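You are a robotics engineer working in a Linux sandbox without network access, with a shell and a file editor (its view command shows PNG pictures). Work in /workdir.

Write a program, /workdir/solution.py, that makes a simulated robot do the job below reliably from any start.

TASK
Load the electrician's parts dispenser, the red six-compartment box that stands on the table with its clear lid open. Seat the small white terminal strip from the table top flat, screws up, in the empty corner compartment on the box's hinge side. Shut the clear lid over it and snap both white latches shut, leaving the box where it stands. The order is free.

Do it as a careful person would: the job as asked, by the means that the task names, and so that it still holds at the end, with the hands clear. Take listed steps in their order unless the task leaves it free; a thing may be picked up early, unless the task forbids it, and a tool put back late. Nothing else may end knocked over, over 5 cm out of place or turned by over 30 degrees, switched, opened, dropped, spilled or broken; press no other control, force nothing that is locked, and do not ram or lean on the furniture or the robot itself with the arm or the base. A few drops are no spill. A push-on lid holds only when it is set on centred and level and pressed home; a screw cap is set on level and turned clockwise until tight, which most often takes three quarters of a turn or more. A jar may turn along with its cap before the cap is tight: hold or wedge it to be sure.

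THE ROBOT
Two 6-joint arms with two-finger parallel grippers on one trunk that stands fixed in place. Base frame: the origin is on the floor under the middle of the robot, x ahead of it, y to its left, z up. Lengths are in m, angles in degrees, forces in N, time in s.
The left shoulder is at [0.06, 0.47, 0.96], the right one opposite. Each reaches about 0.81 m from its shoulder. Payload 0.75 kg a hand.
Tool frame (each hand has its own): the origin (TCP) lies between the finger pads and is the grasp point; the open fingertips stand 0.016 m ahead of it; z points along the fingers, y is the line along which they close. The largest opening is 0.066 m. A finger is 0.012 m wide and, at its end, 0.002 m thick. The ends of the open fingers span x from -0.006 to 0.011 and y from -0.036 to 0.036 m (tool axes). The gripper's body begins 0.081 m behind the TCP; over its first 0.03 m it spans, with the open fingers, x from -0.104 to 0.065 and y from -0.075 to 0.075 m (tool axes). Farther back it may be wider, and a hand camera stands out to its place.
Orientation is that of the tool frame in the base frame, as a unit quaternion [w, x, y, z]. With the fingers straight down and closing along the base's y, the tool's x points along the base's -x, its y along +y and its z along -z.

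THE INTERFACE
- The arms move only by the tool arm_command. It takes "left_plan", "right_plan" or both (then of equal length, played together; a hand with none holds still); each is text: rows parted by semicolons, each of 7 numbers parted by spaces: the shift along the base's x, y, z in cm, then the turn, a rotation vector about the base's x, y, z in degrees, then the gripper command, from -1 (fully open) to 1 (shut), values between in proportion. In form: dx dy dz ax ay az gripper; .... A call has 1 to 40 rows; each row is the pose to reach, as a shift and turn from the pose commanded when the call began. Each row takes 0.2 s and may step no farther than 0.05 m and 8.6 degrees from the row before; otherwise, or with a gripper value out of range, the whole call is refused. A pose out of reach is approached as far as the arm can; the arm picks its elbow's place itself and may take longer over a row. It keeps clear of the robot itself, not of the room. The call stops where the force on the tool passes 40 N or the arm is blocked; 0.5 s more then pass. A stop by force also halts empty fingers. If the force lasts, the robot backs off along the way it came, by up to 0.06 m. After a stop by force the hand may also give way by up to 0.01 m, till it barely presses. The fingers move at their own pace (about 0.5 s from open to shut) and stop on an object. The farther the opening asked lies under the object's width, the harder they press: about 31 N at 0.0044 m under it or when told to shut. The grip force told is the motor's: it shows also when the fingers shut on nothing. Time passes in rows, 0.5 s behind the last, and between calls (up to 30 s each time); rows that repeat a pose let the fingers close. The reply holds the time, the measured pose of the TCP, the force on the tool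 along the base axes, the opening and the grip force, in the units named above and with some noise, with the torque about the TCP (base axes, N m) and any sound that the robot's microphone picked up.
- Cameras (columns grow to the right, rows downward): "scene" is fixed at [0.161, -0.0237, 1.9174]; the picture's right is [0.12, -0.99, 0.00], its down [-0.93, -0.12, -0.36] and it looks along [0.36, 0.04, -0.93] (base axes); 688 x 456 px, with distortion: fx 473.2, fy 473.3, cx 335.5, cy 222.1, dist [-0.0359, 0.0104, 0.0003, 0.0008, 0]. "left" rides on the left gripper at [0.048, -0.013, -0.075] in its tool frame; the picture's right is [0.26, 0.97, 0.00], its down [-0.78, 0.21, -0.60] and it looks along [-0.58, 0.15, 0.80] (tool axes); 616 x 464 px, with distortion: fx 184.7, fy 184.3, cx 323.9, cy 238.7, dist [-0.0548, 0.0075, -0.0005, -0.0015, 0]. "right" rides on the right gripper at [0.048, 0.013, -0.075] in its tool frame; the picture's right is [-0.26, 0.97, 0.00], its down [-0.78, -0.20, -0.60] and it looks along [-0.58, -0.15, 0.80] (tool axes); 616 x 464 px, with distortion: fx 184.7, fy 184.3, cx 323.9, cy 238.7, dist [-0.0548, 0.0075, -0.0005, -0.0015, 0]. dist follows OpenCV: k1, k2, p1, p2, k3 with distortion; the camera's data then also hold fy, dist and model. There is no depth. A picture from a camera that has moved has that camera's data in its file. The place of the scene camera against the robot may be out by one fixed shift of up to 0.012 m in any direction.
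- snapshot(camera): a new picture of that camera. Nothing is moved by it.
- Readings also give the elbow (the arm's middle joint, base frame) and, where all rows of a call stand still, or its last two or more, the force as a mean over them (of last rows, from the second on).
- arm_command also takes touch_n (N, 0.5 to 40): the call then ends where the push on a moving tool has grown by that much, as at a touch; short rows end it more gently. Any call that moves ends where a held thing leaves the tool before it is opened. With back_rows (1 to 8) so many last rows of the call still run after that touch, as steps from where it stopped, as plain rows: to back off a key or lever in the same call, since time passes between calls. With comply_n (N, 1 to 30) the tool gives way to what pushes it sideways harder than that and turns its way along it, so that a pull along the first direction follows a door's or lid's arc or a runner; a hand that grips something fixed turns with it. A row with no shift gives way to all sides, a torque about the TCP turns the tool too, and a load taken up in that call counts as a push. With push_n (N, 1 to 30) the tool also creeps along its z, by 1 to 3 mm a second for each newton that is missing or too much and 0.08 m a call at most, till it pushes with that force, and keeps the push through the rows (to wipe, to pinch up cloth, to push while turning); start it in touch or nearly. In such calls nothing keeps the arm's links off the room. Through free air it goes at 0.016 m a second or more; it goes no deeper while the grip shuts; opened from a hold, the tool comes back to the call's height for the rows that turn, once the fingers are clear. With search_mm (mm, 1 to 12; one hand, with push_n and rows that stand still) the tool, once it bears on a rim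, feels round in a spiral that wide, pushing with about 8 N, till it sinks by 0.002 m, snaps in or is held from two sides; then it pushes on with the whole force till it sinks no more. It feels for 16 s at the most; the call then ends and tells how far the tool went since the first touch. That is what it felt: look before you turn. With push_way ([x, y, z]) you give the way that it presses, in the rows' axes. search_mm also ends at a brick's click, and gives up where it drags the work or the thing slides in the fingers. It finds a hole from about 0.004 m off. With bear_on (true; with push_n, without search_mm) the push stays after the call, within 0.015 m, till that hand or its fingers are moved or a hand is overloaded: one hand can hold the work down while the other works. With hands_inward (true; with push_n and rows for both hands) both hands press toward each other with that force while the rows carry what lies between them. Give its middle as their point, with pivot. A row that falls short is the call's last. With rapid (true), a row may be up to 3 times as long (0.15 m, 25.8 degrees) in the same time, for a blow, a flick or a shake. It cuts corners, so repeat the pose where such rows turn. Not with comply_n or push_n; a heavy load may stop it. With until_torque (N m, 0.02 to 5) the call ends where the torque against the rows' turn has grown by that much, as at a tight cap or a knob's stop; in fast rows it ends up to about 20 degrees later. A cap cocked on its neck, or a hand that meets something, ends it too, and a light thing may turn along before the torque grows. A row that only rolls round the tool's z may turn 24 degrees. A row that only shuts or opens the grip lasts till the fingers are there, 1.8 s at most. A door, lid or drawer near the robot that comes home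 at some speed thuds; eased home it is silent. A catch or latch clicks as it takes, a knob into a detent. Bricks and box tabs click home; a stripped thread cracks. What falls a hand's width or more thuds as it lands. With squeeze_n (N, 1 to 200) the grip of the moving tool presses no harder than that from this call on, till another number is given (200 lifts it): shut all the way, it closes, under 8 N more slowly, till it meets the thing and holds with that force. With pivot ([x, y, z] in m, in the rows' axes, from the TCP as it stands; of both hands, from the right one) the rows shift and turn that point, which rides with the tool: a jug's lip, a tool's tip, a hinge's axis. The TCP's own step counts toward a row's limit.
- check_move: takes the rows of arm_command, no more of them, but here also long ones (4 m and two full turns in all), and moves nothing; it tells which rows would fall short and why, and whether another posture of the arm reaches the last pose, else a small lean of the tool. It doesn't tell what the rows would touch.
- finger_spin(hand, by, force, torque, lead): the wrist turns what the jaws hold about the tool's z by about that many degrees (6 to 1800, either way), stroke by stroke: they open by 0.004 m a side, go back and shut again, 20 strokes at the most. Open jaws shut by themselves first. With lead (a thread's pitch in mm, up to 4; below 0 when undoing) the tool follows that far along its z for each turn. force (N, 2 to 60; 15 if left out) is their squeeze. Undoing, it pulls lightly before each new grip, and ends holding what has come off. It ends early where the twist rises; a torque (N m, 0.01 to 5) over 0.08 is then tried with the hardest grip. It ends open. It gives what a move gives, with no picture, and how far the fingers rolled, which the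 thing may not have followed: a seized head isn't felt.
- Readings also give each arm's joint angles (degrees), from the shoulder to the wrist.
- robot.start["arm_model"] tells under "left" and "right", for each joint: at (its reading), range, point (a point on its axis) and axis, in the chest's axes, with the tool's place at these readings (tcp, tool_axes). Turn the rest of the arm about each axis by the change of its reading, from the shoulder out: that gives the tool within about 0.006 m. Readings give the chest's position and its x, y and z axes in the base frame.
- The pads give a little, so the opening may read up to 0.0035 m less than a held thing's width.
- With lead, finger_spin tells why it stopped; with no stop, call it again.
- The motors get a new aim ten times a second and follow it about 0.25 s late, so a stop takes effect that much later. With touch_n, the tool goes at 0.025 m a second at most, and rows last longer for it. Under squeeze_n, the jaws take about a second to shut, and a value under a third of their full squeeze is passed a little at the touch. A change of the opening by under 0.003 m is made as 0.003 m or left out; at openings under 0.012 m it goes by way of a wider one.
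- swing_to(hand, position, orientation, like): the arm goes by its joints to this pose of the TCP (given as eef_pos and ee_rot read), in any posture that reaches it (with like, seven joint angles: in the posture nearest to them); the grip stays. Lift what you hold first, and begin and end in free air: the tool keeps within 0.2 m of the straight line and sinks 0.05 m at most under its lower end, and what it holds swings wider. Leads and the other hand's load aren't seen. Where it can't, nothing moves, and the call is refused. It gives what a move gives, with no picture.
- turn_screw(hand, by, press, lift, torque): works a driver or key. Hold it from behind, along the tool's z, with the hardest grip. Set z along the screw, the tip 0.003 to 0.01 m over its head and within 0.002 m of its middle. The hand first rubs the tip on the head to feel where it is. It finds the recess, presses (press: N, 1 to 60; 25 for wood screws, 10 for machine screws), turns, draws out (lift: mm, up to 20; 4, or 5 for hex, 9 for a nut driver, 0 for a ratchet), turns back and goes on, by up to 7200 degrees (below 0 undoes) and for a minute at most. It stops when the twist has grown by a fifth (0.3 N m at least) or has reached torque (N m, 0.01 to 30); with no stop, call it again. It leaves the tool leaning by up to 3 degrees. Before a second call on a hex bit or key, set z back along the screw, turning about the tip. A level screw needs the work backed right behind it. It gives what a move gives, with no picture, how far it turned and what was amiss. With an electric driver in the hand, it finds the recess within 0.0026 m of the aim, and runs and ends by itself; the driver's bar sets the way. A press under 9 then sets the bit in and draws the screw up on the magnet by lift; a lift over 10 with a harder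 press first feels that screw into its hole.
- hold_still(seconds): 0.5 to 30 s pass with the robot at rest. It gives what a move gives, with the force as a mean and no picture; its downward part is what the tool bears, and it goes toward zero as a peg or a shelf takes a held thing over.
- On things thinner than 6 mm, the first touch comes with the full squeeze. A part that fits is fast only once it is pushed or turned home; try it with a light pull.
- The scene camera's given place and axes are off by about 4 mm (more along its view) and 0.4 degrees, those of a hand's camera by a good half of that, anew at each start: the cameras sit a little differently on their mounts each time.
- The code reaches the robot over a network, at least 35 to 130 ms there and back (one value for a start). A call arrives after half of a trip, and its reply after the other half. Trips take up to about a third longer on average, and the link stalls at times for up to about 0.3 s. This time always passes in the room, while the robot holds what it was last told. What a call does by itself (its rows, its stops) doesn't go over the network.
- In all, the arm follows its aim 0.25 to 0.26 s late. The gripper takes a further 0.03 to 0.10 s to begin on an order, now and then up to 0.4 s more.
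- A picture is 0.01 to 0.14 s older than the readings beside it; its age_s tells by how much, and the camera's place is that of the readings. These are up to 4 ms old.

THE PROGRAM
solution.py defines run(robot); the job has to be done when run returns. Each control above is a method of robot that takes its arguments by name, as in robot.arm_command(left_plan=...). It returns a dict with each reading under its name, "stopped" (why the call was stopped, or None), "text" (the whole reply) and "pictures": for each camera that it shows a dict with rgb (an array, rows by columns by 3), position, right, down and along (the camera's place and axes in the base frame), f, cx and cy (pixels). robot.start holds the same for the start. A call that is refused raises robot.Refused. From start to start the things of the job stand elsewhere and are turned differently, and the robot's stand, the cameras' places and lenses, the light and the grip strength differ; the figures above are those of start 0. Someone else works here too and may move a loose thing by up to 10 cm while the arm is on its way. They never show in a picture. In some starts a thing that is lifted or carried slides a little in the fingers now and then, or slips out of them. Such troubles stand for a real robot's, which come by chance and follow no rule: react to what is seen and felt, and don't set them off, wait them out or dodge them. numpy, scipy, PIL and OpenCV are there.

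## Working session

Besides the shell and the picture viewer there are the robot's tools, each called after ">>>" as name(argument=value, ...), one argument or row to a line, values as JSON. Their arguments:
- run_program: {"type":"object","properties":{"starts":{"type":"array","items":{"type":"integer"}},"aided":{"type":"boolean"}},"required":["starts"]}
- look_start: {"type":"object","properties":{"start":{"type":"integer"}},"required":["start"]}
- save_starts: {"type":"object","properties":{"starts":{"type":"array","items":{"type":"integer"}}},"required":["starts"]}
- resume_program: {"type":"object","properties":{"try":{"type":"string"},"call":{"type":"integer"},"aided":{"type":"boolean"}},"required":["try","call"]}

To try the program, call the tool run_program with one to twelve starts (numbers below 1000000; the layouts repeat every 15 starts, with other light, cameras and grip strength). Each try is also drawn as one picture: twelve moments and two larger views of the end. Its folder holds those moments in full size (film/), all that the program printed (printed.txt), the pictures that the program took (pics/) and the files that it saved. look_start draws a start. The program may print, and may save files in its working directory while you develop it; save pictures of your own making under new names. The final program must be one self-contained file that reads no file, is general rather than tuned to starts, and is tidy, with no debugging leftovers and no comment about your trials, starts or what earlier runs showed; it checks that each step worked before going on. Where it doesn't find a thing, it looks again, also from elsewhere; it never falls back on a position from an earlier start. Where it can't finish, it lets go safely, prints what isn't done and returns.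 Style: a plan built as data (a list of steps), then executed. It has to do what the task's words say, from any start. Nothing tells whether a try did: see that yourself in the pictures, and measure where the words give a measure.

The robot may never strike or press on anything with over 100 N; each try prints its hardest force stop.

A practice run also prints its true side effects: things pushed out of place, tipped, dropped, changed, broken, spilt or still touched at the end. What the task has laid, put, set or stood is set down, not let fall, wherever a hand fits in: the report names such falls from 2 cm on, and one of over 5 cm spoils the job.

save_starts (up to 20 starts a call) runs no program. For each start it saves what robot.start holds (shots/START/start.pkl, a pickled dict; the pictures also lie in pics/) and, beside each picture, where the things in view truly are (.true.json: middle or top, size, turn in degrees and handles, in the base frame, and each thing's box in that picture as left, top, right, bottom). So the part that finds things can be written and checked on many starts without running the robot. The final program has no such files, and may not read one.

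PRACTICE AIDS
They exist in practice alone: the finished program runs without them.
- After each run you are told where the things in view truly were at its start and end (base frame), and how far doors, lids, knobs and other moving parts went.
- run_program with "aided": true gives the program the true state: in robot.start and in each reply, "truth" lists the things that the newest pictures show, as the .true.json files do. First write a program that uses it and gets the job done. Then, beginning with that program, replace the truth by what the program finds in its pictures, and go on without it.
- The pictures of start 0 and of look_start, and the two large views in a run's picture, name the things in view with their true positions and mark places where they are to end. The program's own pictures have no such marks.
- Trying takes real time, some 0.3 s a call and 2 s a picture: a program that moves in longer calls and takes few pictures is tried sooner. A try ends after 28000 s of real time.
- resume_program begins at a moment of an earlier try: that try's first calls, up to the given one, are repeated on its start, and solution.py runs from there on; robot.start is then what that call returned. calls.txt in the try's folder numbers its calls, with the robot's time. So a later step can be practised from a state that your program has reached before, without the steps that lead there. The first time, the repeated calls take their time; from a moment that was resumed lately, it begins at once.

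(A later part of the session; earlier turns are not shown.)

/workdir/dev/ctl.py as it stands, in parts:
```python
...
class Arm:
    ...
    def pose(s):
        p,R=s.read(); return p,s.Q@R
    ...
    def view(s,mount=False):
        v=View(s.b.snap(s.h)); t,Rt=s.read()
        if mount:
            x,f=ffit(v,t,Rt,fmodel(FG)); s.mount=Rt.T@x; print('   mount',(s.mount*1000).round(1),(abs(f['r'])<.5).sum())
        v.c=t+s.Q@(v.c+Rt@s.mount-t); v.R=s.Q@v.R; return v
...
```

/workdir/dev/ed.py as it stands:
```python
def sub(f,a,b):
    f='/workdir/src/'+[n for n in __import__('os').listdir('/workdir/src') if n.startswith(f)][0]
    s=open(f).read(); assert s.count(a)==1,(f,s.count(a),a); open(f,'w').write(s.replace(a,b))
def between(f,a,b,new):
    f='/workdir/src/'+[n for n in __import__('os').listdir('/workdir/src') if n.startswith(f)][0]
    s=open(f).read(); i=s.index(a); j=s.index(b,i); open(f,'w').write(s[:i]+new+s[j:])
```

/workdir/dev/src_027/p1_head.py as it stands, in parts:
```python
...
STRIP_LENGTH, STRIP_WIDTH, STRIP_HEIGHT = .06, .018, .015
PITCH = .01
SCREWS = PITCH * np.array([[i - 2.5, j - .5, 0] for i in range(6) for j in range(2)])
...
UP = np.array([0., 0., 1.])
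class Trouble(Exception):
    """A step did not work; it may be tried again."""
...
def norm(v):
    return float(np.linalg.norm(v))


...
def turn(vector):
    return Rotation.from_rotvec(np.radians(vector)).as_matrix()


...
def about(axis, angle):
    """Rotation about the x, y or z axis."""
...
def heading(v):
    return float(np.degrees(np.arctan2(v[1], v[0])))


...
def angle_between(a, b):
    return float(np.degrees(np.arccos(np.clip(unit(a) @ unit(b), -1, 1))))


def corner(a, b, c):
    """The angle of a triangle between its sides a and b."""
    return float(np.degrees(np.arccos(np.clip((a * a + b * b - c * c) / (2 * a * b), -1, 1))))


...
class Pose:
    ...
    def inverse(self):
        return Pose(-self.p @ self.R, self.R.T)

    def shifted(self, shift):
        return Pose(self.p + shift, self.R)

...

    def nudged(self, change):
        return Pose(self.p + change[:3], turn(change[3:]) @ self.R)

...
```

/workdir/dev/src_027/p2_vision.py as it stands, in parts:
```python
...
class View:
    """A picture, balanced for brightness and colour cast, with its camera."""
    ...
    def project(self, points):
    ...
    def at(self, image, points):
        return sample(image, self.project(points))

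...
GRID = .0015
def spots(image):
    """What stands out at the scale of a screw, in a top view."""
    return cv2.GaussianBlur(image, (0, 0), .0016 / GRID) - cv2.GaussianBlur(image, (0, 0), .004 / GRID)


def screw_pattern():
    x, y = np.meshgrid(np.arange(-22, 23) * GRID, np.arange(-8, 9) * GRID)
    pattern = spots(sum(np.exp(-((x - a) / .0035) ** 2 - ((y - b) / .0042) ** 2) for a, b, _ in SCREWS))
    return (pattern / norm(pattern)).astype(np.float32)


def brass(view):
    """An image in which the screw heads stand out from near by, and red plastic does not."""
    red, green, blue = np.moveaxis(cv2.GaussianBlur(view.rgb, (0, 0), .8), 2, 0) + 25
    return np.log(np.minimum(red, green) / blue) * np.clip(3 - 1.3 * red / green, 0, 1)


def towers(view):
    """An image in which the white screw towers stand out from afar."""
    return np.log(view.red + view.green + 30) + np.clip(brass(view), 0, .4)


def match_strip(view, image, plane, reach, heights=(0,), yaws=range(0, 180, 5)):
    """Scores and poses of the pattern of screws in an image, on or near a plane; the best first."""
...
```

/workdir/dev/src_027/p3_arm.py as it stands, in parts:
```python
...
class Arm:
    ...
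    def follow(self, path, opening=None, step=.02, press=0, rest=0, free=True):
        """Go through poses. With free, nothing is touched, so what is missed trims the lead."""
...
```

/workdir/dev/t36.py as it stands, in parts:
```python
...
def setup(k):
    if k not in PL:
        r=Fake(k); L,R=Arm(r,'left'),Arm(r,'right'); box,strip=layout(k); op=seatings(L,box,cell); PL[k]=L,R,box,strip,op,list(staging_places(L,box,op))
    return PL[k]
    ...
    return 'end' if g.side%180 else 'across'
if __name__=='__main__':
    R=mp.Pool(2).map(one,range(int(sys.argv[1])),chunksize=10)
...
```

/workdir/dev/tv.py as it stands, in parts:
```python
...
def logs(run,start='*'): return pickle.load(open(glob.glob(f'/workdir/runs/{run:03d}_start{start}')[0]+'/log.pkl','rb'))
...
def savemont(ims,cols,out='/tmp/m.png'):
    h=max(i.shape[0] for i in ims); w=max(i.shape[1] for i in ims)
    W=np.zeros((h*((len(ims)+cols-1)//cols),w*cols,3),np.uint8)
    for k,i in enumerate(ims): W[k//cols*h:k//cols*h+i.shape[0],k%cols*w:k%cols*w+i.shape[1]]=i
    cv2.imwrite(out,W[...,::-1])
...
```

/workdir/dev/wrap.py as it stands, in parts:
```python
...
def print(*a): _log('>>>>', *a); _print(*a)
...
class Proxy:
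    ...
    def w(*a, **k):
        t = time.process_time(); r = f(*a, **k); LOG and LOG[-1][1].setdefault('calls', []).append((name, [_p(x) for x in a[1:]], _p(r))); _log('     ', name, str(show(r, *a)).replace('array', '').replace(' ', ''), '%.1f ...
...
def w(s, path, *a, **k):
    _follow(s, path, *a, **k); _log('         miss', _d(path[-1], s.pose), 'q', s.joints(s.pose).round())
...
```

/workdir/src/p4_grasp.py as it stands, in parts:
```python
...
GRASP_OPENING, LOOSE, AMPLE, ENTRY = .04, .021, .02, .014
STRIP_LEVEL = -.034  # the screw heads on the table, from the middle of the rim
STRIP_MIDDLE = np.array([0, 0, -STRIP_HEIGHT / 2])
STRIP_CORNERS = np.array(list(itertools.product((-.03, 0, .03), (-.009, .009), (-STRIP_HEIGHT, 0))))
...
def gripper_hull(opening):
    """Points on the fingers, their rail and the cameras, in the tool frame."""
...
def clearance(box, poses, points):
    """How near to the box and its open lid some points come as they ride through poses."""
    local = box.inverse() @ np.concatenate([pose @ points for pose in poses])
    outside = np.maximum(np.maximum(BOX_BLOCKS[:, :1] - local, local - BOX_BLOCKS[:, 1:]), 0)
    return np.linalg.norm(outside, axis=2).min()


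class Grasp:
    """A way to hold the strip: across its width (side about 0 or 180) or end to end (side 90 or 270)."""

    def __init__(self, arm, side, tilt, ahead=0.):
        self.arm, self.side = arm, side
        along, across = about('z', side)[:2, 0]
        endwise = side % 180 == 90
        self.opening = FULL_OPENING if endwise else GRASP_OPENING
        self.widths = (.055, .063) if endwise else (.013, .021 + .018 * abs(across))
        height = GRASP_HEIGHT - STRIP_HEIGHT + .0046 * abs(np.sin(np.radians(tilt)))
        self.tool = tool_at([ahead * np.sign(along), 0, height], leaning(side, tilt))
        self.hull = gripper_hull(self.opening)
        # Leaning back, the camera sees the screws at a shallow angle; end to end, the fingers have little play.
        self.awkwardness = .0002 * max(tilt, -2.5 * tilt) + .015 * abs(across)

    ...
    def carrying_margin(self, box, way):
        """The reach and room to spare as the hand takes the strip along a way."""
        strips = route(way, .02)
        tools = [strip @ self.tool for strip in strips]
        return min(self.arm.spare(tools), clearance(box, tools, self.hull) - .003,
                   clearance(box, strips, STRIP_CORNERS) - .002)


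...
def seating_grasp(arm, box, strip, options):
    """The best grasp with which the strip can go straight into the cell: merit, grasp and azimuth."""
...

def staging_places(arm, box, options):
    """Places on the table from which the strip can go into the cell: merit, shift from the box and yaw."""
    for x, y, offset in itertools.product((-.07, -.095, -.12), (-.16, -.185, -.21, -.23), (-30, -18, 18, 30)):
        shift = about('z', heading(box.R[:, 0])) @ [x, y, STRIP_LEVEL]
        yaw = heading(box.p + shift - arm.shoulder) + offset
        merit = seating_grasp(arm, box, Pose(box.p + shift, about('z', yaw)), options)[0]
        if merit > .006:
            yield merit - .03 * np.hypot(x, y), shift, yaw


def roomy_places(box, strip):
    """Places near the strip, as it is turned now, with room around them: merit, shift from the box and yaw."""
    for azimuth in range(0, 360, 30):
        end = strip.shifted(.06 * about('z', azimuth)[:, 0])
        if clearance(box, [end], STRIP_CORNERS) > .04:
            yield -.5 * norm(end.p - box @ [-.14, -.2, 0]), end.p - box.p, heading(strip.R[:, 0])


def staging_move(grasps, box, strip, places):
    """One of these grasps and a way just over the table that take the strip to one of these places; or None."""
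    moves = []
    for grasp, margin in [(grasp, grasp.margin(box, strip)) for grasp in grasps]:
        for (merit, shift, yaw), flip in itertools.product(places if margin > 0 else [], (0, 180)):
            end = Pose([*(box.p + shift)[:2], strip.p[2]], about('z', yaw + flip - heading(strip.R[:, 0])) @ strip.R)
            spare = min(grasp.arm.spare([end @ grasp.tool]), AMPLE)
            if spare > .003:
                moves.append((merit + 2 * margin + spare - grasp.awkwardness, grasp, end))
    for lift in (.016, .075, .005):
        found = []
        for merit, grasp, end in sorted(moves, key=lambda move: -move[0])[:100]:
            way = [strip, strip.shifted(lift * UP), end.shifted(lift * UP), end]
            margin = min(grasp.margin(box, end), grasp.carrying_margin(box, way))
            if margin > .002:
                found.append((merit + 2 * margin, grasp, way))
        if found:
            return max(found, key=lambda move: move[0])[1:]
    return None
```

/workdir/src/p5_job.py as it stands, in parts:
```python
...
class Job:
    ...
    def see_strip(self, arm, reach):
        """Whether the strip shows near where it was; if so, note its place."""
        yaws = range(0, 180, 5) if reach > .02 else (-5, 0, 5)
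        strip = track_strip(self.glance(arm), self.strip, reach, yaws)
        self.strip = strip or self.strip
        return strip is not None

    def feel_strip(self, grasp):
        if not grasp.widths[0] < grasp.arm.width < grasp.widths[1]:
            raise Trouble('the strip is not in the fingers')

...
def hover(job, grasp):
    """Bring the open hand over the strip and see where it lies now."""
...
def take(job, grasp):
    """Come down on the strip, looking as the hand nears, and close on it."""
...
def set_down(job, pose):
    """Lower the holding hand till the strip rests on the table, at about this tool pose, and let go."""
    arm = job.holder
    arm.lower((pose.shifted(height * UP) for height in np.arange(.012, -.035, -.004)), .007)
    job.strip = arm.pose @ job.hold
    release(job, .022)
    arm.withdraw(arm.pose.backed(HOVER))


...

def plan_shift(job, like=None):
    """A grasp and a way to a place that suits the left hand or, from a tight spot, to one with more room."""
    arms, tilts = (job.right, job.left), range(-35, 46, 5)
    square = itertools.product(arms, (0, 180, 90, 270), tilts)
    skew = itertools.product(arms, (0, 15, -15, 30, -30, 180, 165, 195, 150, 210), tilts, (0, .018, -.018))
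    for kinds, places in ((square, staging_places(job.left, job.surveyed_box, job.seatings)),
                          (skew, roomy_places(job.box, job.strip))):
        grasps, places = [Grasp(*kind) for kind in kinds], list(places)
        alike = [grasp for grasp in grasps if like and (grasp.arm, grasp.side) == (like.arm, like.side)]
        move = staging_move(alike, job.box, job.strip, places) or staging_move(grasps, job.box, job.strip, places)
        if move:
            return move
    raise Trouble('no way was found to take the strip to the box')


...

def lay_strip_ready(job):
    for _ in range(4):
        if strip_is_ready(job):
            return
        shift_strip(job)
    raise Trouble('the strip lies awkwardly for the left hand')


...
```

View /tmp/m.png

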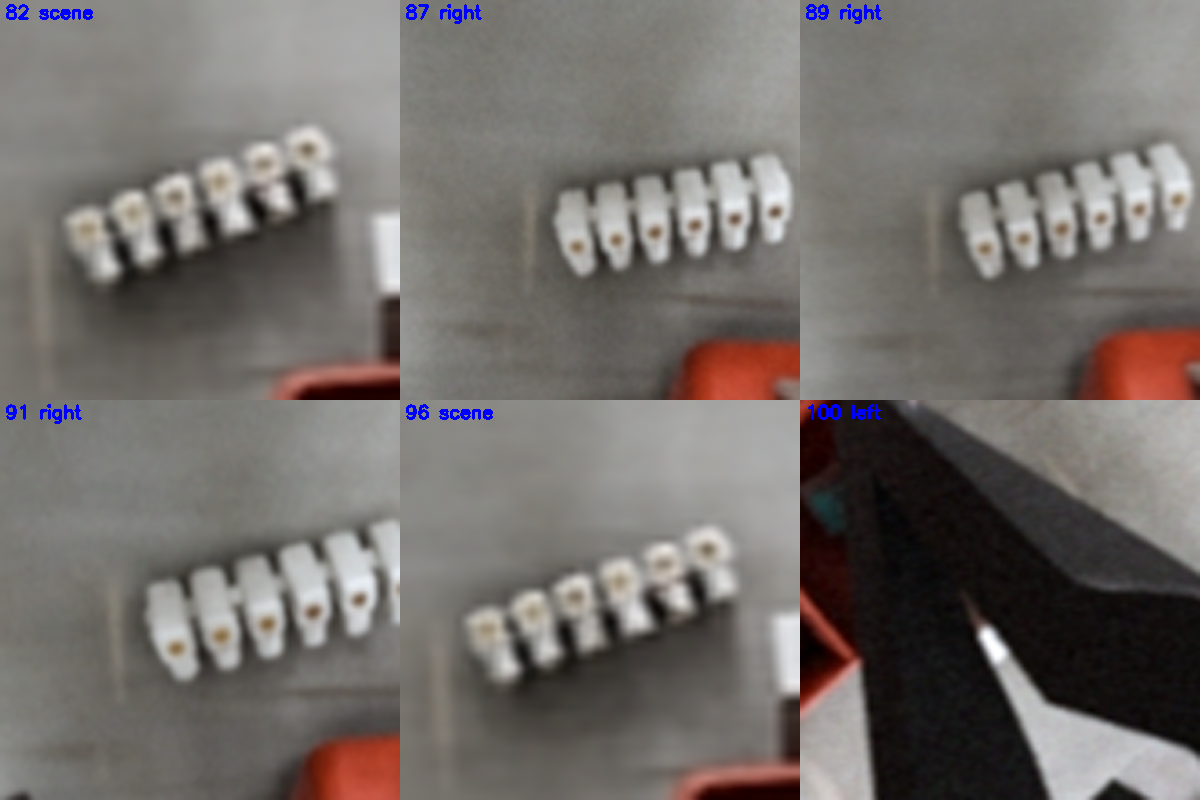

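```bash
cd /workdir/dev; cp -r ../src src_029; cat > t39.py <<'EOF'
from tv import *
from scipy.optimize import minimize
def lying(roll):
    height=STRIP_WIDTH if roll%180 else STRIP_HEIGHT
    return Pose((height/2-STRIP_HEIGHT)*UP,about('x',-roll))@Pose(-STRIP_MIDDLE)
G=.0005
X,Y=np.meshgrid(np.arange(-76,77)*G,np.arange(-50,51)*G); P=np.stack([X,Y,0*X],-1)
def look(eye,roll,D):
    bw,bh,tr,hr,hz,web=D
    pts=lying(roll).inverse()@(P[...,None,:]+((eye-P)/eye[2])[...,None,:]*np.arange(.00275,-.015,-.0005)[:,None])
    x,y,z=abs(pts[...,0]%PITCH-PITCH/2),abs(pts[...,1]),pts[...,2]
    tower=np.hypot(x,y-.005)
    solid=(abs(pts[...,0])<.029)&(z>-.015)&(z<0)&(y<.009)&(((x<bw)|(y<web))&(z<bh)|(tower<tr))
    metal=(np.hypot(x,z-hz)<hr)&(y>.006)|(tower<.002)&(z>-.002)
    return np.take_along_axis(solid&~metal,solid.argmax(-1)[...,None],-1)[...,0].astype(np.float32)
L={d['n']:d for t,d in logs(29,125) if d.get('pictures')}
ims=[]
for n in (82,91):
    d=L[n]; v=View(list(d['pictures'].values())[0]); img=np.log(v.blue+25)
    g=Pose([.425,.012,.895],about('z',-74))
    r=match_strip(v,towers(v),g,.03,np.arange(-.024,.025,.008) if n>82 else (0,),(-5,0,5))[0]; print(r[0],r[1].p); g=r[1]
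    D=[.004,-.006,.003,.002,-.0105,.002]
    for flip in (0,180):
        h=g@Pose(R=about('z',flip))
        for it in range(2):
            pat=cv2.GaussianBlur(look(h.inverse()@v.camera.p,90,D),(0,0),1.5).ravel()
            f=lambda c:h@Pose(c[:3]*1e-3,about('z',c[3]))
            o=minimize(lambda c:-np.corrcoef(pat,v.at(img,f(c)@P).ravel())[0,1],np.zeros(4),method='Nelder-Mead',options=dict(initial_simplex=np.r_[np.zeros((1,4)),np.diag([2,4,5,3])],xatol=.1,fatol=1e-4)); h=f(o.x)
        print(n,flip,o.fun,h.p,heading(h.R[:,0]))
        top=cv2.remap(v.rgb,v.project(h@P).astype(np.float32),None,cv2.INTER_CUBIC); pat=look(h.inverse()@v.camera.p,90,D)
        im=cv2.resize(np.clip(top,0,255).astype(np.uint8),None,fx=4,fy=4,interpolation=cv2.INTER_CUBIC)
        cs=cv2.findContours((cv2.resize(pat,None,fx=4,fy=4)>.5).astype(np.uint8),cv2.RETR_LIST,cv2.CHAIN_APPROX_NONE)[0]; cv2.drawContours(im,cs,-1,(255,0,0),1); ims.append(im)
savemont(ims,2)
EOF
python3 t39.py
```

```text
0.7520927786827087 [0.4279 0.0128 0.895 ]
82 0 -0.3339628345084482 [0.4236 0.0127 0.8827] -72.49821818675045
82 180 -0.22363695925351929 [0.4151 0.011  0.852 ] 109.54186453940828
0.6578143835067749 [0.42   0.0293 0.903 ]
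91 0 -0.6086529429262335 [0.4222 0.0296 0.9013] -75.89794663418797
91 180 -0.4489866050261805 [0.4176 0.0284 0.9013] 104.27661272006586
```

View /tmp/m.png

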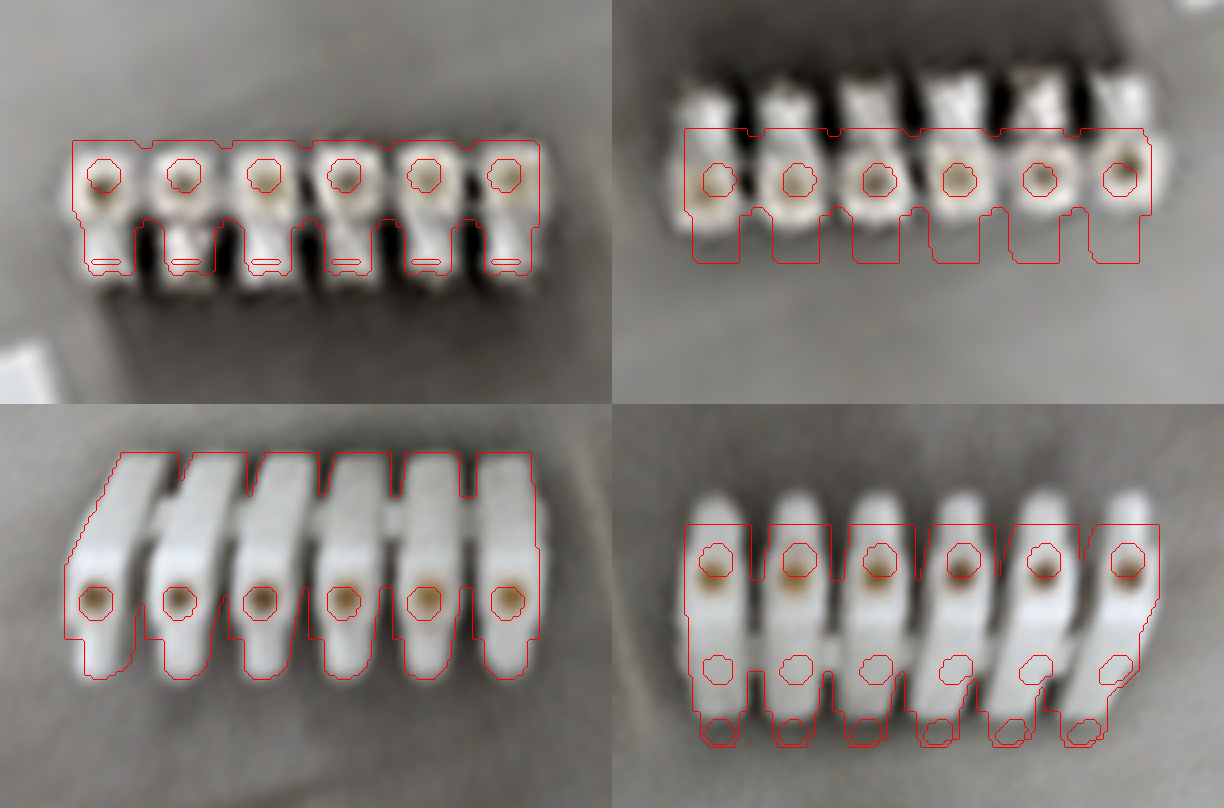

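```bash
cd /workdir/dev; cat > /tmp/e.py <<'EOF'
from ed import *
between('p2','def screw_pattern():','def brass(view):','''def screw_pattern():
    x, y = np.meshgrid(np.arange(-22, 23) * GRID, np.arange(-8, 9) * GRID)
    return sum(np.exp(-((x - a) / .0035) ** 2 - ((y - b) / .0042) ** 2) for a, b, _ in SCREWS)


def body_pattern(eye, roll):
    """How white a top view from this eye is, with the strip rolled so far that its screws turn toward +y."""
    x, y = np.meshgrid(np.arange(-73, 74) * GRID / 3, np.arange(-46, 47) * GRID / 3)
    top, depths = np.stack([x, y, 0 * x], -1)[:, :, None], np.arange(-.0025, STRIP_HEIGHT, .001)
    middle = (STRIP_WIDTH if roll % 180 else STRIP_HEIGHT) / 2 - STRIP_HEIGHT
    points = (top + (top - eye) / eye[2] * depths[:, None] - middle * UP) @ about('x', -roll) + STRIP_MIDDLE
    x, y, z = abs(points[..., 0] % PITCH - PITCH / 2), abs(points[..., 1]), points[..., 2]
    tower = np.hypot(x, y - PITCH / 2)
    solid = (abs(points - STRIP_MIDDLE) < np.array([STRIP_LENGTH, STRIP_WIDTH, STRIP_HEIGHT]) / 2).all(-1)
    solid &= ((x < .0037) | (y < .002)) & (z < -.006) | (tower < .003)
    metal = (np.hypot(x, z + .0105) < .002) & (y > .007) | (tower < .002) & (z > -.002)
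    white = (solid & ~metal) * np.exp(-depths / .025)
    white = np.take_along_axis(white, solid.argmax(-1)[..., None], -1)[..., 0]
    return cv2.resize(white, None, fx=1 / 3, fy=1 / 3, interpolation=cv2.INTER_AREA)


''')
between('p2','def match_strip(','    span = np.arange(-half','''def match_strip(view, image, plane, reach, heights=(0,), yaws=range(0, 180, 5), pattern=screw_pattern()):
    """Scores and poses of a pattern in an image, on or near a plane; the best first."""
    half, pattern, matches = int((reach + .035) / GRID), spots(pattern), []
    pattern = (pattern / norm(pattern)).astype(np.float32)
''')
open('/workdir/src/p2_vision.py','a').write('''
def track_fallen_strip(view, guess, reach, yaws):
    """The strip on its side or its head near where a hand camera expects it: pose and roll; or None, 0."""
    image, heights, fits = np.log(view.blue + 25), np.arange(-.024, .025, .008), []
    rough = match_strip(view, towers(view), guess, reach, heights, yaws)[0][1]
    for roll, flip in ((0, 0), (90, 0), (90, 180), (180, 0)):
        strip = rough @ Pose(R=about('z', flip))
        for share in (.7, .25, .1):
            pattern = body_pattern(strip.inverse() @ view.camera.p, roll)
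            score, strip = match_strip(view, image, strip, .035 * share, share * heights,
                                       share * np.arange(-10, 11, 5), pattern)[0]
        fits.append((score, strip, roll))
    SHOW.append([round(f[0],2) for f in fits])
    score, strip, roll = max(fits, key=lambda fit: fit[0])
    return (strip, roll) if roll and score > .5 else (None, 0)

SHOW=[]
''')
EOF
PYTHONPATH=. python3 /tmp/e.py; tail -32 ../src/p2_vision.py | head -8; cat > t40.py <<'EOF'
from tv import *
import tv
# t40.py run:start ... : the fallen-strip tracker on hover and take pictures
for a in sys.argv[1:]:
    r,s=map(int,a.split(':')); T=None
    for t,d in logs(r,s):
        for x in d.get('truth') or []:
            if x['name']=='terminal strip': T=x
        if not d.get('pictures') or 'see_strip' not in t: continue
        c=list(d['pictures'])[0]; v=View(d['pictures'][c]); 
        if 'mounts' in d: v.camera=v.camera
        g=Pose(*d['job']['strip']); t0=time.time(); reach=.015 if 'take' in t else .05
        p,roll=track_fallen_strip(v,g,reach,range(0,180,5) if reach>.02 else (-5,0,5))
        eye=v.camera.p-T['centre']
        print(a,d['n'],c[0],'tilt',T['tilt'],'yaw',T['yaw'],'dist',round(norm(eye)*1e3),'off',round(angle_between(eye,UP)),SHOW[-1],roll,p and (((p.p-T['centre'])*1e3).round(1).tolist(),round(heading(p.R[:,0]))),'%.1fs'%(time.time()-t0))
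EOF
python3 t40.py 29:125 29:128 29:111
```

```text
        contrasts = (standing_out(view, image, fit[0]) for image in (heads, white))
        return fit[1].sum() + sum(np.clip(c / max(.6 * np.median(c), .02), 0, 1).sum() for c in contrasts)

    def best(poses):
        return max((refine_strip(view, heads, pose) for pose in poses), key=evidence)

    heights = np.arange(-.024, .025, .008)
    rough = match_strip(view, white, guess, reach, heights, yaws)[:4]
29:125 19 r tilt 0 yaw -154.0 dist 193 off 12 [0.47, 0.42, 0.44, 0.57] 180 ([2.0, 15.6, 13.4], 26) 3.9s
29:125 24 r tilt 0 yaw -154.0 dist 199 off 27 [0.54, 0.49, 0.53, 0.64] 180 ([-12.1, 25.7, 14.9], 28) 3.8s
29:125 26 r tilt 0 yaw -154.0 dist 156 off 23 [0.43, 0.4, 0.46, 0.39] 0 None 2.3s
29:125 28 r tilt 0 yaw -154.0 dist 132 off 20 [0.42, 0.37, 0.45, 0.37] 0 None 2.4s
29:125 30 r tilt 0 yaw -154.0 dist 109 off 16 [0.41, 0.21, 0.32, 0.38] 0 None 2.3s
29:125 44 r tilt 0 yaw 153.0 dist 201 off 35 [0.56, 0.57, 0.53, 0.69] 180 ([0.7, 24.2, 7.2], -25) 3.7s
29:125 52 l tilt 0 yaw 153.0 dist 197 off 10 [0.5, 0.48, 0.53, 0.71] 180 ([1.4, -0.4, 2.2], -22) 3.7s
29:125 54 l tilt 0 yaw 153.0 dist 191 off 8 [0.5, 0.46, 0.47, 0.7] 180 ([0.0, -0.7, 1.2], -21) 3.9s
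29:125 56 l tilt 0 yaw 153.0 dist 145 off 3 [0.39, 0.37, 0.41, 0.62] 180 ([0.7, -0.6, 2.8], -21) 2.3s
29:125 58 l tilt 0 yaw 153.0 dist 129 off 9 [0.46, 0.46, 0.48, 0.49] 0 None 2.4s
29:125 60 l tilt 0 yaw 153.0 dist 104 off 15 [0.42, 0.45, 0.49, 0.39] 0 None 2.4s
29:125 87 r tilt 90 yaw -74.0 dist 190 off 39 [0.69, 0.74, 0.51, 0.73] 90 ([-0.4, 18.9, 13.2], -76) 3.8s
29:125 89 r tilt 90 yaw -74.0 dist 195 off 39 [0.63, 0.72, 0.61, 0.76] 180 ([-3.3, 17.8, 15.2], -70) 3.8s
29:125 91 r tilt 90 yaw -74.0 dist 164 off 41 [0.6, 0.56, 0.7, 0.72] 180 ([-5.1, 16.7, 13.6], 111) 3.9s
29:125 112 r tilt 90 yaw -74.0 dist 191 off 39 [0.68, 0.76, 0.55, 0.74] 90 ([-1.7, 18.3, 15.2], -76) 3.8s
29:125 114 r tilt 90 yaw -74.0 dist 163 off 42 [0.59, 0.68, 0.49, 0.63] 90 ([-1.7, 18.2, 11.6], -76) 3.9s
29:125 116 r tilt 90 yaw -74.0 dist 199 off 31 [0.6, 0.57, 0.72, 0.75] 180 ([1.4, 16.3, 9.8], 107) 3.9s
29:125 118 r tilt 90 yaw -74.0 dist 169 off 33 [0.56, 0.54, 0.7, 0.73] 180 ([0.1, 15.9, 8.7], 107) 3.9s
29:125 139 r tilt 90 yaw -74.0 dist 191 off 39 [0.66, 0.75, 0.53, 0.74] 90 ([-2.0, 18.3, 15.0], -76) 3.9s
29:125 141 r tilt 90 yaw -74.0 dist 161 off 42 [0.55, 0.68, 0.46, 0.6] 90 ([-1.8, 17.9, 11.4], -77) 3.8s
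29:125 162 r tilt 90 yaw -74.0 dist 189 off 39 [0.67, 0.75, 0.53, 0.73] 90 ([-1.6, 18.3, 14.0], -76) 3.8s
29:125 164 r tilt 90 yaw -74.0 dist 202 off 37 [0.6, 0.55, 0.73, 0.75] 180 ([-4.5, 19.2, 15.2], 103) 3.8s
29:125 166 r tilt 90 yaw -74.0 dist 174 off 39 [0.6, 0.59, 0.72, 0.76] 180 ([-3.5, 17.9, 11.7], 103) 3.8s
29:125 187 r tilt 90 yaw -74.0 dist 192 off 39 [0.66, 0.74, 0.54, 0.72] 90 ([-0.6, 18.5, 13.4], -76) 3.8s
29:125 189 r tilt 90 yaw -74.0 dist 162 off 42 [0.58, 0.69, 0.48, 0.64] 90 ([-2.0, 18.1, 12.2], -75) 3.8s
29:128 19 r tilt 0 yaw 1.0 dist 189 off 30 [0.54, 0.59, 0.44, 0.61] 180 ([-2.4, 3.3, 1.7], 5) 3.9s
29:128 21 r tilt 0 yaw 1.0 dist 187 off 23 [0.52, 0.58, 0.4, 0.63] 180 ([-1.9, 4.8, -1.1], 5) 3.8s
29:128 23 r tilt 0 yaw 1.0 dist 147 off 17 [0.51, 0.55, 0.38, 0.6] 180 ([-3.0, 5.5, 1.1], 4) 2.4s
29:128 25 r tilt 0 yaw 1.0 dist 119 off 14 [0.4, 0.49, 0.36, 0.56] 180 ([-4.6, 7.4, -0.7], 4) 2.4s
29:128 27 r tilt 0 yaw 1.0 dist 109 off 12 [0.38, 0.5, 0.39, 0.56] 180 ([-5.8, 6.1, 1.0], 4) 2.3s
29:128 48 r tilt 0 yaw 1.0 dist 186 off 31 [0.49, 0.57, 0.45, 0.63] 180 ([-2.8, 4.7, -3.0], 6) 3.8s
29:128 50 r tilt 0 yaw 1.0 dist 185 off 34 [0.43, 0.53, 0.44, 0.57] 180 ([-4.0, 4.4, -2.3], 5) 3.7s
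29:128 52 r tilt 0 yaw 1.0 dist 142 off 23 [0.55, 0.59, 0.45, 0.62] 180 ([-4.3, 5.8, 0.5], 4) 2.4s
29:128 54 r tilt 0 yaw 1.0 dist 118 off 20 [0.45, 0.51, 0.43, 0.57] 180 ([-5.4, 6.5, -0.5], 5) 2.3s
29:128 56 r tilt 0 yaw -6.0 dist 95 off 18 [0.38, 0.51, 0.35, 0.53] 180 ([-7.4, 5.6, 1.6], -3) 2.4s
29:128 67 r tilt 0 yaw -25.0 dist 195 off 35 [0.54, 0.58, 0.45, 0.6] 180 ([-6.1, 5.3, 5.3], -19) 3.8s
29:128 72 r tilt 0 yaw -25.0 dist 195 off 6 [0.46, 0.54, 0.44, 0.7] 180 ([1.8, 8.1, 5.7], -20) 3.8s
29:128 74 r tilt 0 yaw -25.0 dist 195 off 16 [0.49, 0.53, 0.47, 0.68] 180 ([-1.2, 6.5, 12.5], -21) 3.8s
29:128 76 r tilt 0 yaw -25.0 dist 148 off 11 [0.45, 0.47, 0.43, 0.63] 180 ([-2.4, 6.8, 7.6], -20) 2.4s
29:128 78 r tilt 0 yaw -25.0 dist 120 off 10 [0.4, 0.44, 0.41, 0.59] 180 ([-5.3, 9.6, 3.7], -20) 2.3s
29:128 80 r tilt 0 yaw -25.0 dist 101 off 2 [0.31, 0.43, 0.39, 0.57] 180 ([-6.2, 10.1, 3.7], -20) 2.4s
29:128 92 r tilt 0 yaw -30.0 dist 197 off 18 [0.47, 0.53, 0.45, 0.63] 180 ([-2.4, 10.3, 11.1], -24) 3.8s
29:128 100 l tilt 0 yaw -30.0 dist 203 off 6 [0.5, 0.54, 0.51, 0.72] 180 ([2.6, 26.0, 2.8], -26) 3.8s
29:128 102 l tilt 0 yaw -30.0 dist 182 off 15 [0.45, 0.46, 0.48, 0.69] 180 ([6.5, 27.2, -5.0], -26) 3.8s
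29:128 104 l tilt 0 yaw -30.0 dist 138 off 19 [0.44, 0.38, 0.44, 0.6] 180 ([6.1, 19.6, -3.6], -26) 2.4s
29:128 106 l tilt 0 yaw -30.0 dist 121 off 21 [0.47, 0.49, 0.43, 0.48] 0 None 2.4s
29:128 108 l tilt 0 yaw -30.0 dist 101 off 26 [0.44, 0.48, 0.5, 0.55] 180 ([-3.2, 44.2, 21.8], -36) 2.4s
29:111 23 r tilt 0 yaw 119.0 dist 193 off 31 [0.49, 0.4, 0.39, 0.47] 0 None 3.8s
29:111 25 r tilt 0 yaw 119.0 dist 197 off 34 [0.51, 0.47, 0.46, 0.48] 0 None 3.8s
29:111 27 r tilt 0 yaw 119.0 dist 153 off 37 [0.47, 0.45, 0.5, 0.49] 0 None 2.4s
29:111 29 r tilt 0 yaw 119.0 dist 127 off 43 [0.28, 0.44, 0.41, 0.48] 0 None 2.4s
29:111 31 r tilt 0 yaw 119.0 dist 102 off 49 [0.41, 0.34, 0.44, 0.38] 0 None 2.3s
29:111 52 r tilt 0 yaw 119.0 dist 192 off 30 [0.52, 0.42, 0.42, 0.49] 0 None 3.8s
29:111 54 r tilt 0 yaw 119.0 dist 197 off 24 [0.51, 0.37, 0.38, 0.53] 180 ([3.2, -5.7, 1.6], 117) 3.7s
29:111 56 r tilt 0 yaw 119.0 dist 147 off 31 [0.4, 0.47, 0.47, 0.52] 180 ([-11.8, -2.5, 2.8], 127) 2.4s
29:111 58 r tilt 0 yaw 119.0 dist 124 off 35 [0.48, 0.48, 0.45, 0.52] 180 ([-8.7, -9.0, 14.8], 125) 2.3s
29:111 60 r tilt 0 yaw 119.0 dist 102 off 39 [0.46, 0.47, 0.42, 0.36] 0 None 2.4s
29:111 72 r tilt 0 yaw -22.0 dist 191 off 22 [0.56, 0.47, 0.47, 0.65] 180 ([1.8, -3.6, 1.1], -26) 3.8s
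29:111 80 l tilt 0 yaw -22.0 dist 192 off 6 [0.46, 0.4, 0.49, 0.64] 180 ([-4.6, -16.9, 10.6], -21) 3.7s
29:111 82 l tilt 0 yaw -22.0 dist 197 off 8 [0.47, 0.28, 0.46, 0.63] 180 ([-5.9, -17.2, 12.1], -21) 3.7s
29:111 84 l tilt 0 yaw -22.0 dist 154 off 2 [0.35, 0.3, 0.41, 0.55] 180 ([-7.4, -16.1, 7.6], -21) 2.3s
29:111 86 l tilt 0 yaw -22.0 dist 129 off 2 [0.43, 0.53, 0.49, 0.52] 90 ([-46.2, 26.2, 19.7], -30) 2.3s
29:111 88 l tilt 0 yaw -22.0 dist 105 off 7 [0.42, 0.44, 0.33, 0.46] 0 None 2.3s
```

```bash
cd /workdir/dev; cat > /tmp/e.py <<'EOF'
from ed import *
sub('p4','''    def __init__(self, arm, side, tilt, ahead=0.):
        self.arm, self.side = arm, side
''','''    def __init__(self, arm, side, tilt, ahead=0., roll=0):
        self.arm, self.side = arm, side
''')
sub('p4','''        self.hull = gripper_hull(self.opening)
''','''        self.half_roll = Pose(STRIP_MIDDLE, turn(-roll / 2 * self.tool.R[:, 1])) @ Pose(-STRIP_MIDDLE)
        self.hull = gripper_hull(self.opening)
''')
between('p4','def staging_places(','def roomy_places(','''def staging_spots(box):
    """Shifts from the box to the free table beside its front right corner."""
    return [about('z', heading(box.R[:, 0])) @ [x, y, STRIP_LEVEL]
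            for x, y in itertools.product((-.07, -.095, -.12), (-.16, -.185, -.21, -.23))]


def staging_places(arm, box, options):
    """Places on the table from which the strip can go into the cell: merit, shift from the box and yaw."""
    for shift, offset in itertools.product(staging_spots(box), (-30, -18, 18, 30)):
        yaw = heading(box.p + shift - arm.shoulder) + offset
        merit = seating_grasp(arm, box, Pose(box.p + shift, about('z', yaw)), options)[0]
        if merit > .006:
            yield from ((merit - .03 * norm(shift[:2]), shift, yaw + flip) for flip in (0, 180))


def rolling_places(box, grasps):
    """Places on the table where the strip can be taken with one of these grasps."""
    for shift, yaw in itertools.product(staging_spots(box), range(0, 360, 20)):
        merit = max(grasp.margin(box, Pose(box.p + shift, about('z', yaw))) for grasp in grasps)
        if merit > .006:
            yield merit, shift, yaw


''')
sub('p4','''    """Places near the strip, as it is turned now, with room around them: merit, shift from the box and yaw."""''','''    """Places near the strip, as it is turned now, with room around them."""''')
between('p4','    moves = []\n','    return None\n','''    moves = []
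    for grasp, margin in [(grasp, grasp.margin(box, strip)) for grasp in grasps]:
        for merit, shift, yaw in places if margin > 0 else []:
            place = Pose([*(box.p + shift)[:2], strip.p[2]], about('z', yaw - heading(strip.R[:, 0])) @ strip.R)
            over, end = place @ grasp.half_roll, place @ grasp.half_roll @ grasp.half_roll
            spare = min(grasp.arm.spare([over @ grasp.tool]), grasp.arm.spare([end @ grasp.tool]), AMPLE)
            if spare > .003:
                moves.append((merit + 2 * margin + spare - grasp.awkwardness, grasp, over, end))
    for lift in (.016, .075, .005):
        found = []
        for merit, grasp, over, end in sorted(moves, key=lambda move: -move[0])[:100]:
            way = [strip, *(pose.shifted(lift * UP) for pose in (strip, over, end)), end]
            margin = min(grasp.margin(box, end), grasp.carrying_margin(box, way))
            if margin > .002:
                found.append((merit + 2 * margin, grasp, way))
        if found:
            return max(found, key=lambda move: move[0])[1:]
''')
between('p5','def plan_shift(','def lay_strip_ready(','''def shifts(job):
    """Grasps for the strip and places to take it to; the most useful first."""
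    arms, tilts = (job.right, job.left), range(-35, 46, 5)
    square = [Grasp(*kind) for kind in itertools.product(arms, (0, 180, 90, 270), tilts)]
    if job.roll:
        sides = (270, 90) if job.roll == 180 else (270,)
        rolling = [Grasp(*kind, roll=70) for kind in itertools.product(arms, sides, range(25, 46, 5))]
        yield rolling, list(itertools.product([0], staging_spots(job.box), range(0, 360, 20)))
        yield square, list(rolling_places(job.box, rolling))
    else:
        yield square, list(staging_places(job.left, job.surveyed_box, job.seatings))
    skew = itertools.product(arms, (0, 15, -15, 30, -30, 180, 165, 195, 150, 210), tilts, (0, .018, -.018))
    yield [Grasp(*kind) for kind in skew], list(roomy_places(job.box, job.strip))


def plan_shift(job, like=None):
    for grasps, places in shifts(job):
        alike = [grasp for grasp in grasps if like and (grasp.arm, grasp.side) == (like.arm, like.side)]
        move = staging_move(alike, job.box, job.strip, places) or staging_move(grasps, job.box, job.strip, places)
        if move:
            return move
    raise Trouble('no way was found to take the strip to the box')


def shift_strip(job):
    """Move the strip with either hand: screws up, out of a tight spot, or to a place that suits the left hand."""
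    grasp, _ = plan_shift(job)
    hover(job, grasp)
    grasp, way = plan_shift(job, grasp)
    hover(job, grasp)
    take(job, grasp)
    grasp.arm.follow([pose @ grasp.tool for pose in (job.strip.shifted(way[1].p - way[0].p), way[2], way[3])])
    job.feel_strip(grasp)
    set_down(job, way[-1] @ grasp.tool)
    job.see_strip(grasp.arm, .03)
    job.strip = job.strip.levelled()


''')
sub('p5',"    job.strip = arm.pose @ job.hold\n","    job.strip = (arm.pose @ job.hold).levelled()\n")
sub('p1',"    def nudged(self, change):","""    def levelled(self):
        return Pose(self.p, about('z', heading(self.R[:, 0])))

    def nudged(self, change):""")
EOF
PYTHONPATH=. python3 /tmp/e.py; cat > t41.py <<'EOF'
from t36 import *
import types
def one(i):
    rng=np.random.default_rng(i); k=i%15; L,R,box,_,op,pl=setup(k); roll=(90,90,180)[i//15%3]
    while True:
        strip=Pose([box.p[0]+rng.uniform(-.18,0),box.p[1]+rng.uniform(-.26,-.06),.895],about('z',rng.uniform(0,360)))
        if strip.p[0]>.36 and clearance(box,[strip],STRIP_CORNERS)>.004: break
    info=(k,roll,((strip.p-box.p)[:2]*1e3).round().astype(int).tolist(),round(heading(strip.R[:,0])),round(1e3*clearance(box,[strip],STRIP_CORNERS)))
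    job=types.SimpleNamespace(left=L,right=R,box=box,surveyed_box=box,seatings=op,strip=strip,roll=roll); log=[]
    for n in range(6):
        if not job.roll: return 'ok%d_%d'%(roll,n),info,log
        t=time.time()
        try: g,w=plan_shift(job)
        except Trouble: return 'none%d'%n,info,log
        job.strip=w[-1].levelled(); rolled=w[-1].R[2,2]<.9
        if rolled:
            job.roll-=90
            if job.roll and g.side==90: job.strip=job.strip@Pose(R=about('z',180))
        log.append((g.arm.side[0],g.side,round(angle_between(g.tool.R[:,2],-UP)),'R' if rolled else '-',round(heading(w[-1].R[:,0])),round(1e3*(w[1].p[2]-w[0].p[2])),round(time.time()-t,1)))
    return 'many',info,log
if __name__=='__main__':
    R=mp.Pool(2).map(one,range(int(sys.argv[1])),chunksize=5)
    print(collections.Counter(r[0] for r in R))
    for r in R:
        if not r[0].startswith('ok'): print(str(r).replace(' ',''))
    for r in R[:8]: print(str(r).replace(' ',''))
EOF
time python3 t41.py 135
```

```text
Still running in the background as job /tmp/bash_jobs.1000/4b0f125f5260 (pid 8516).
```

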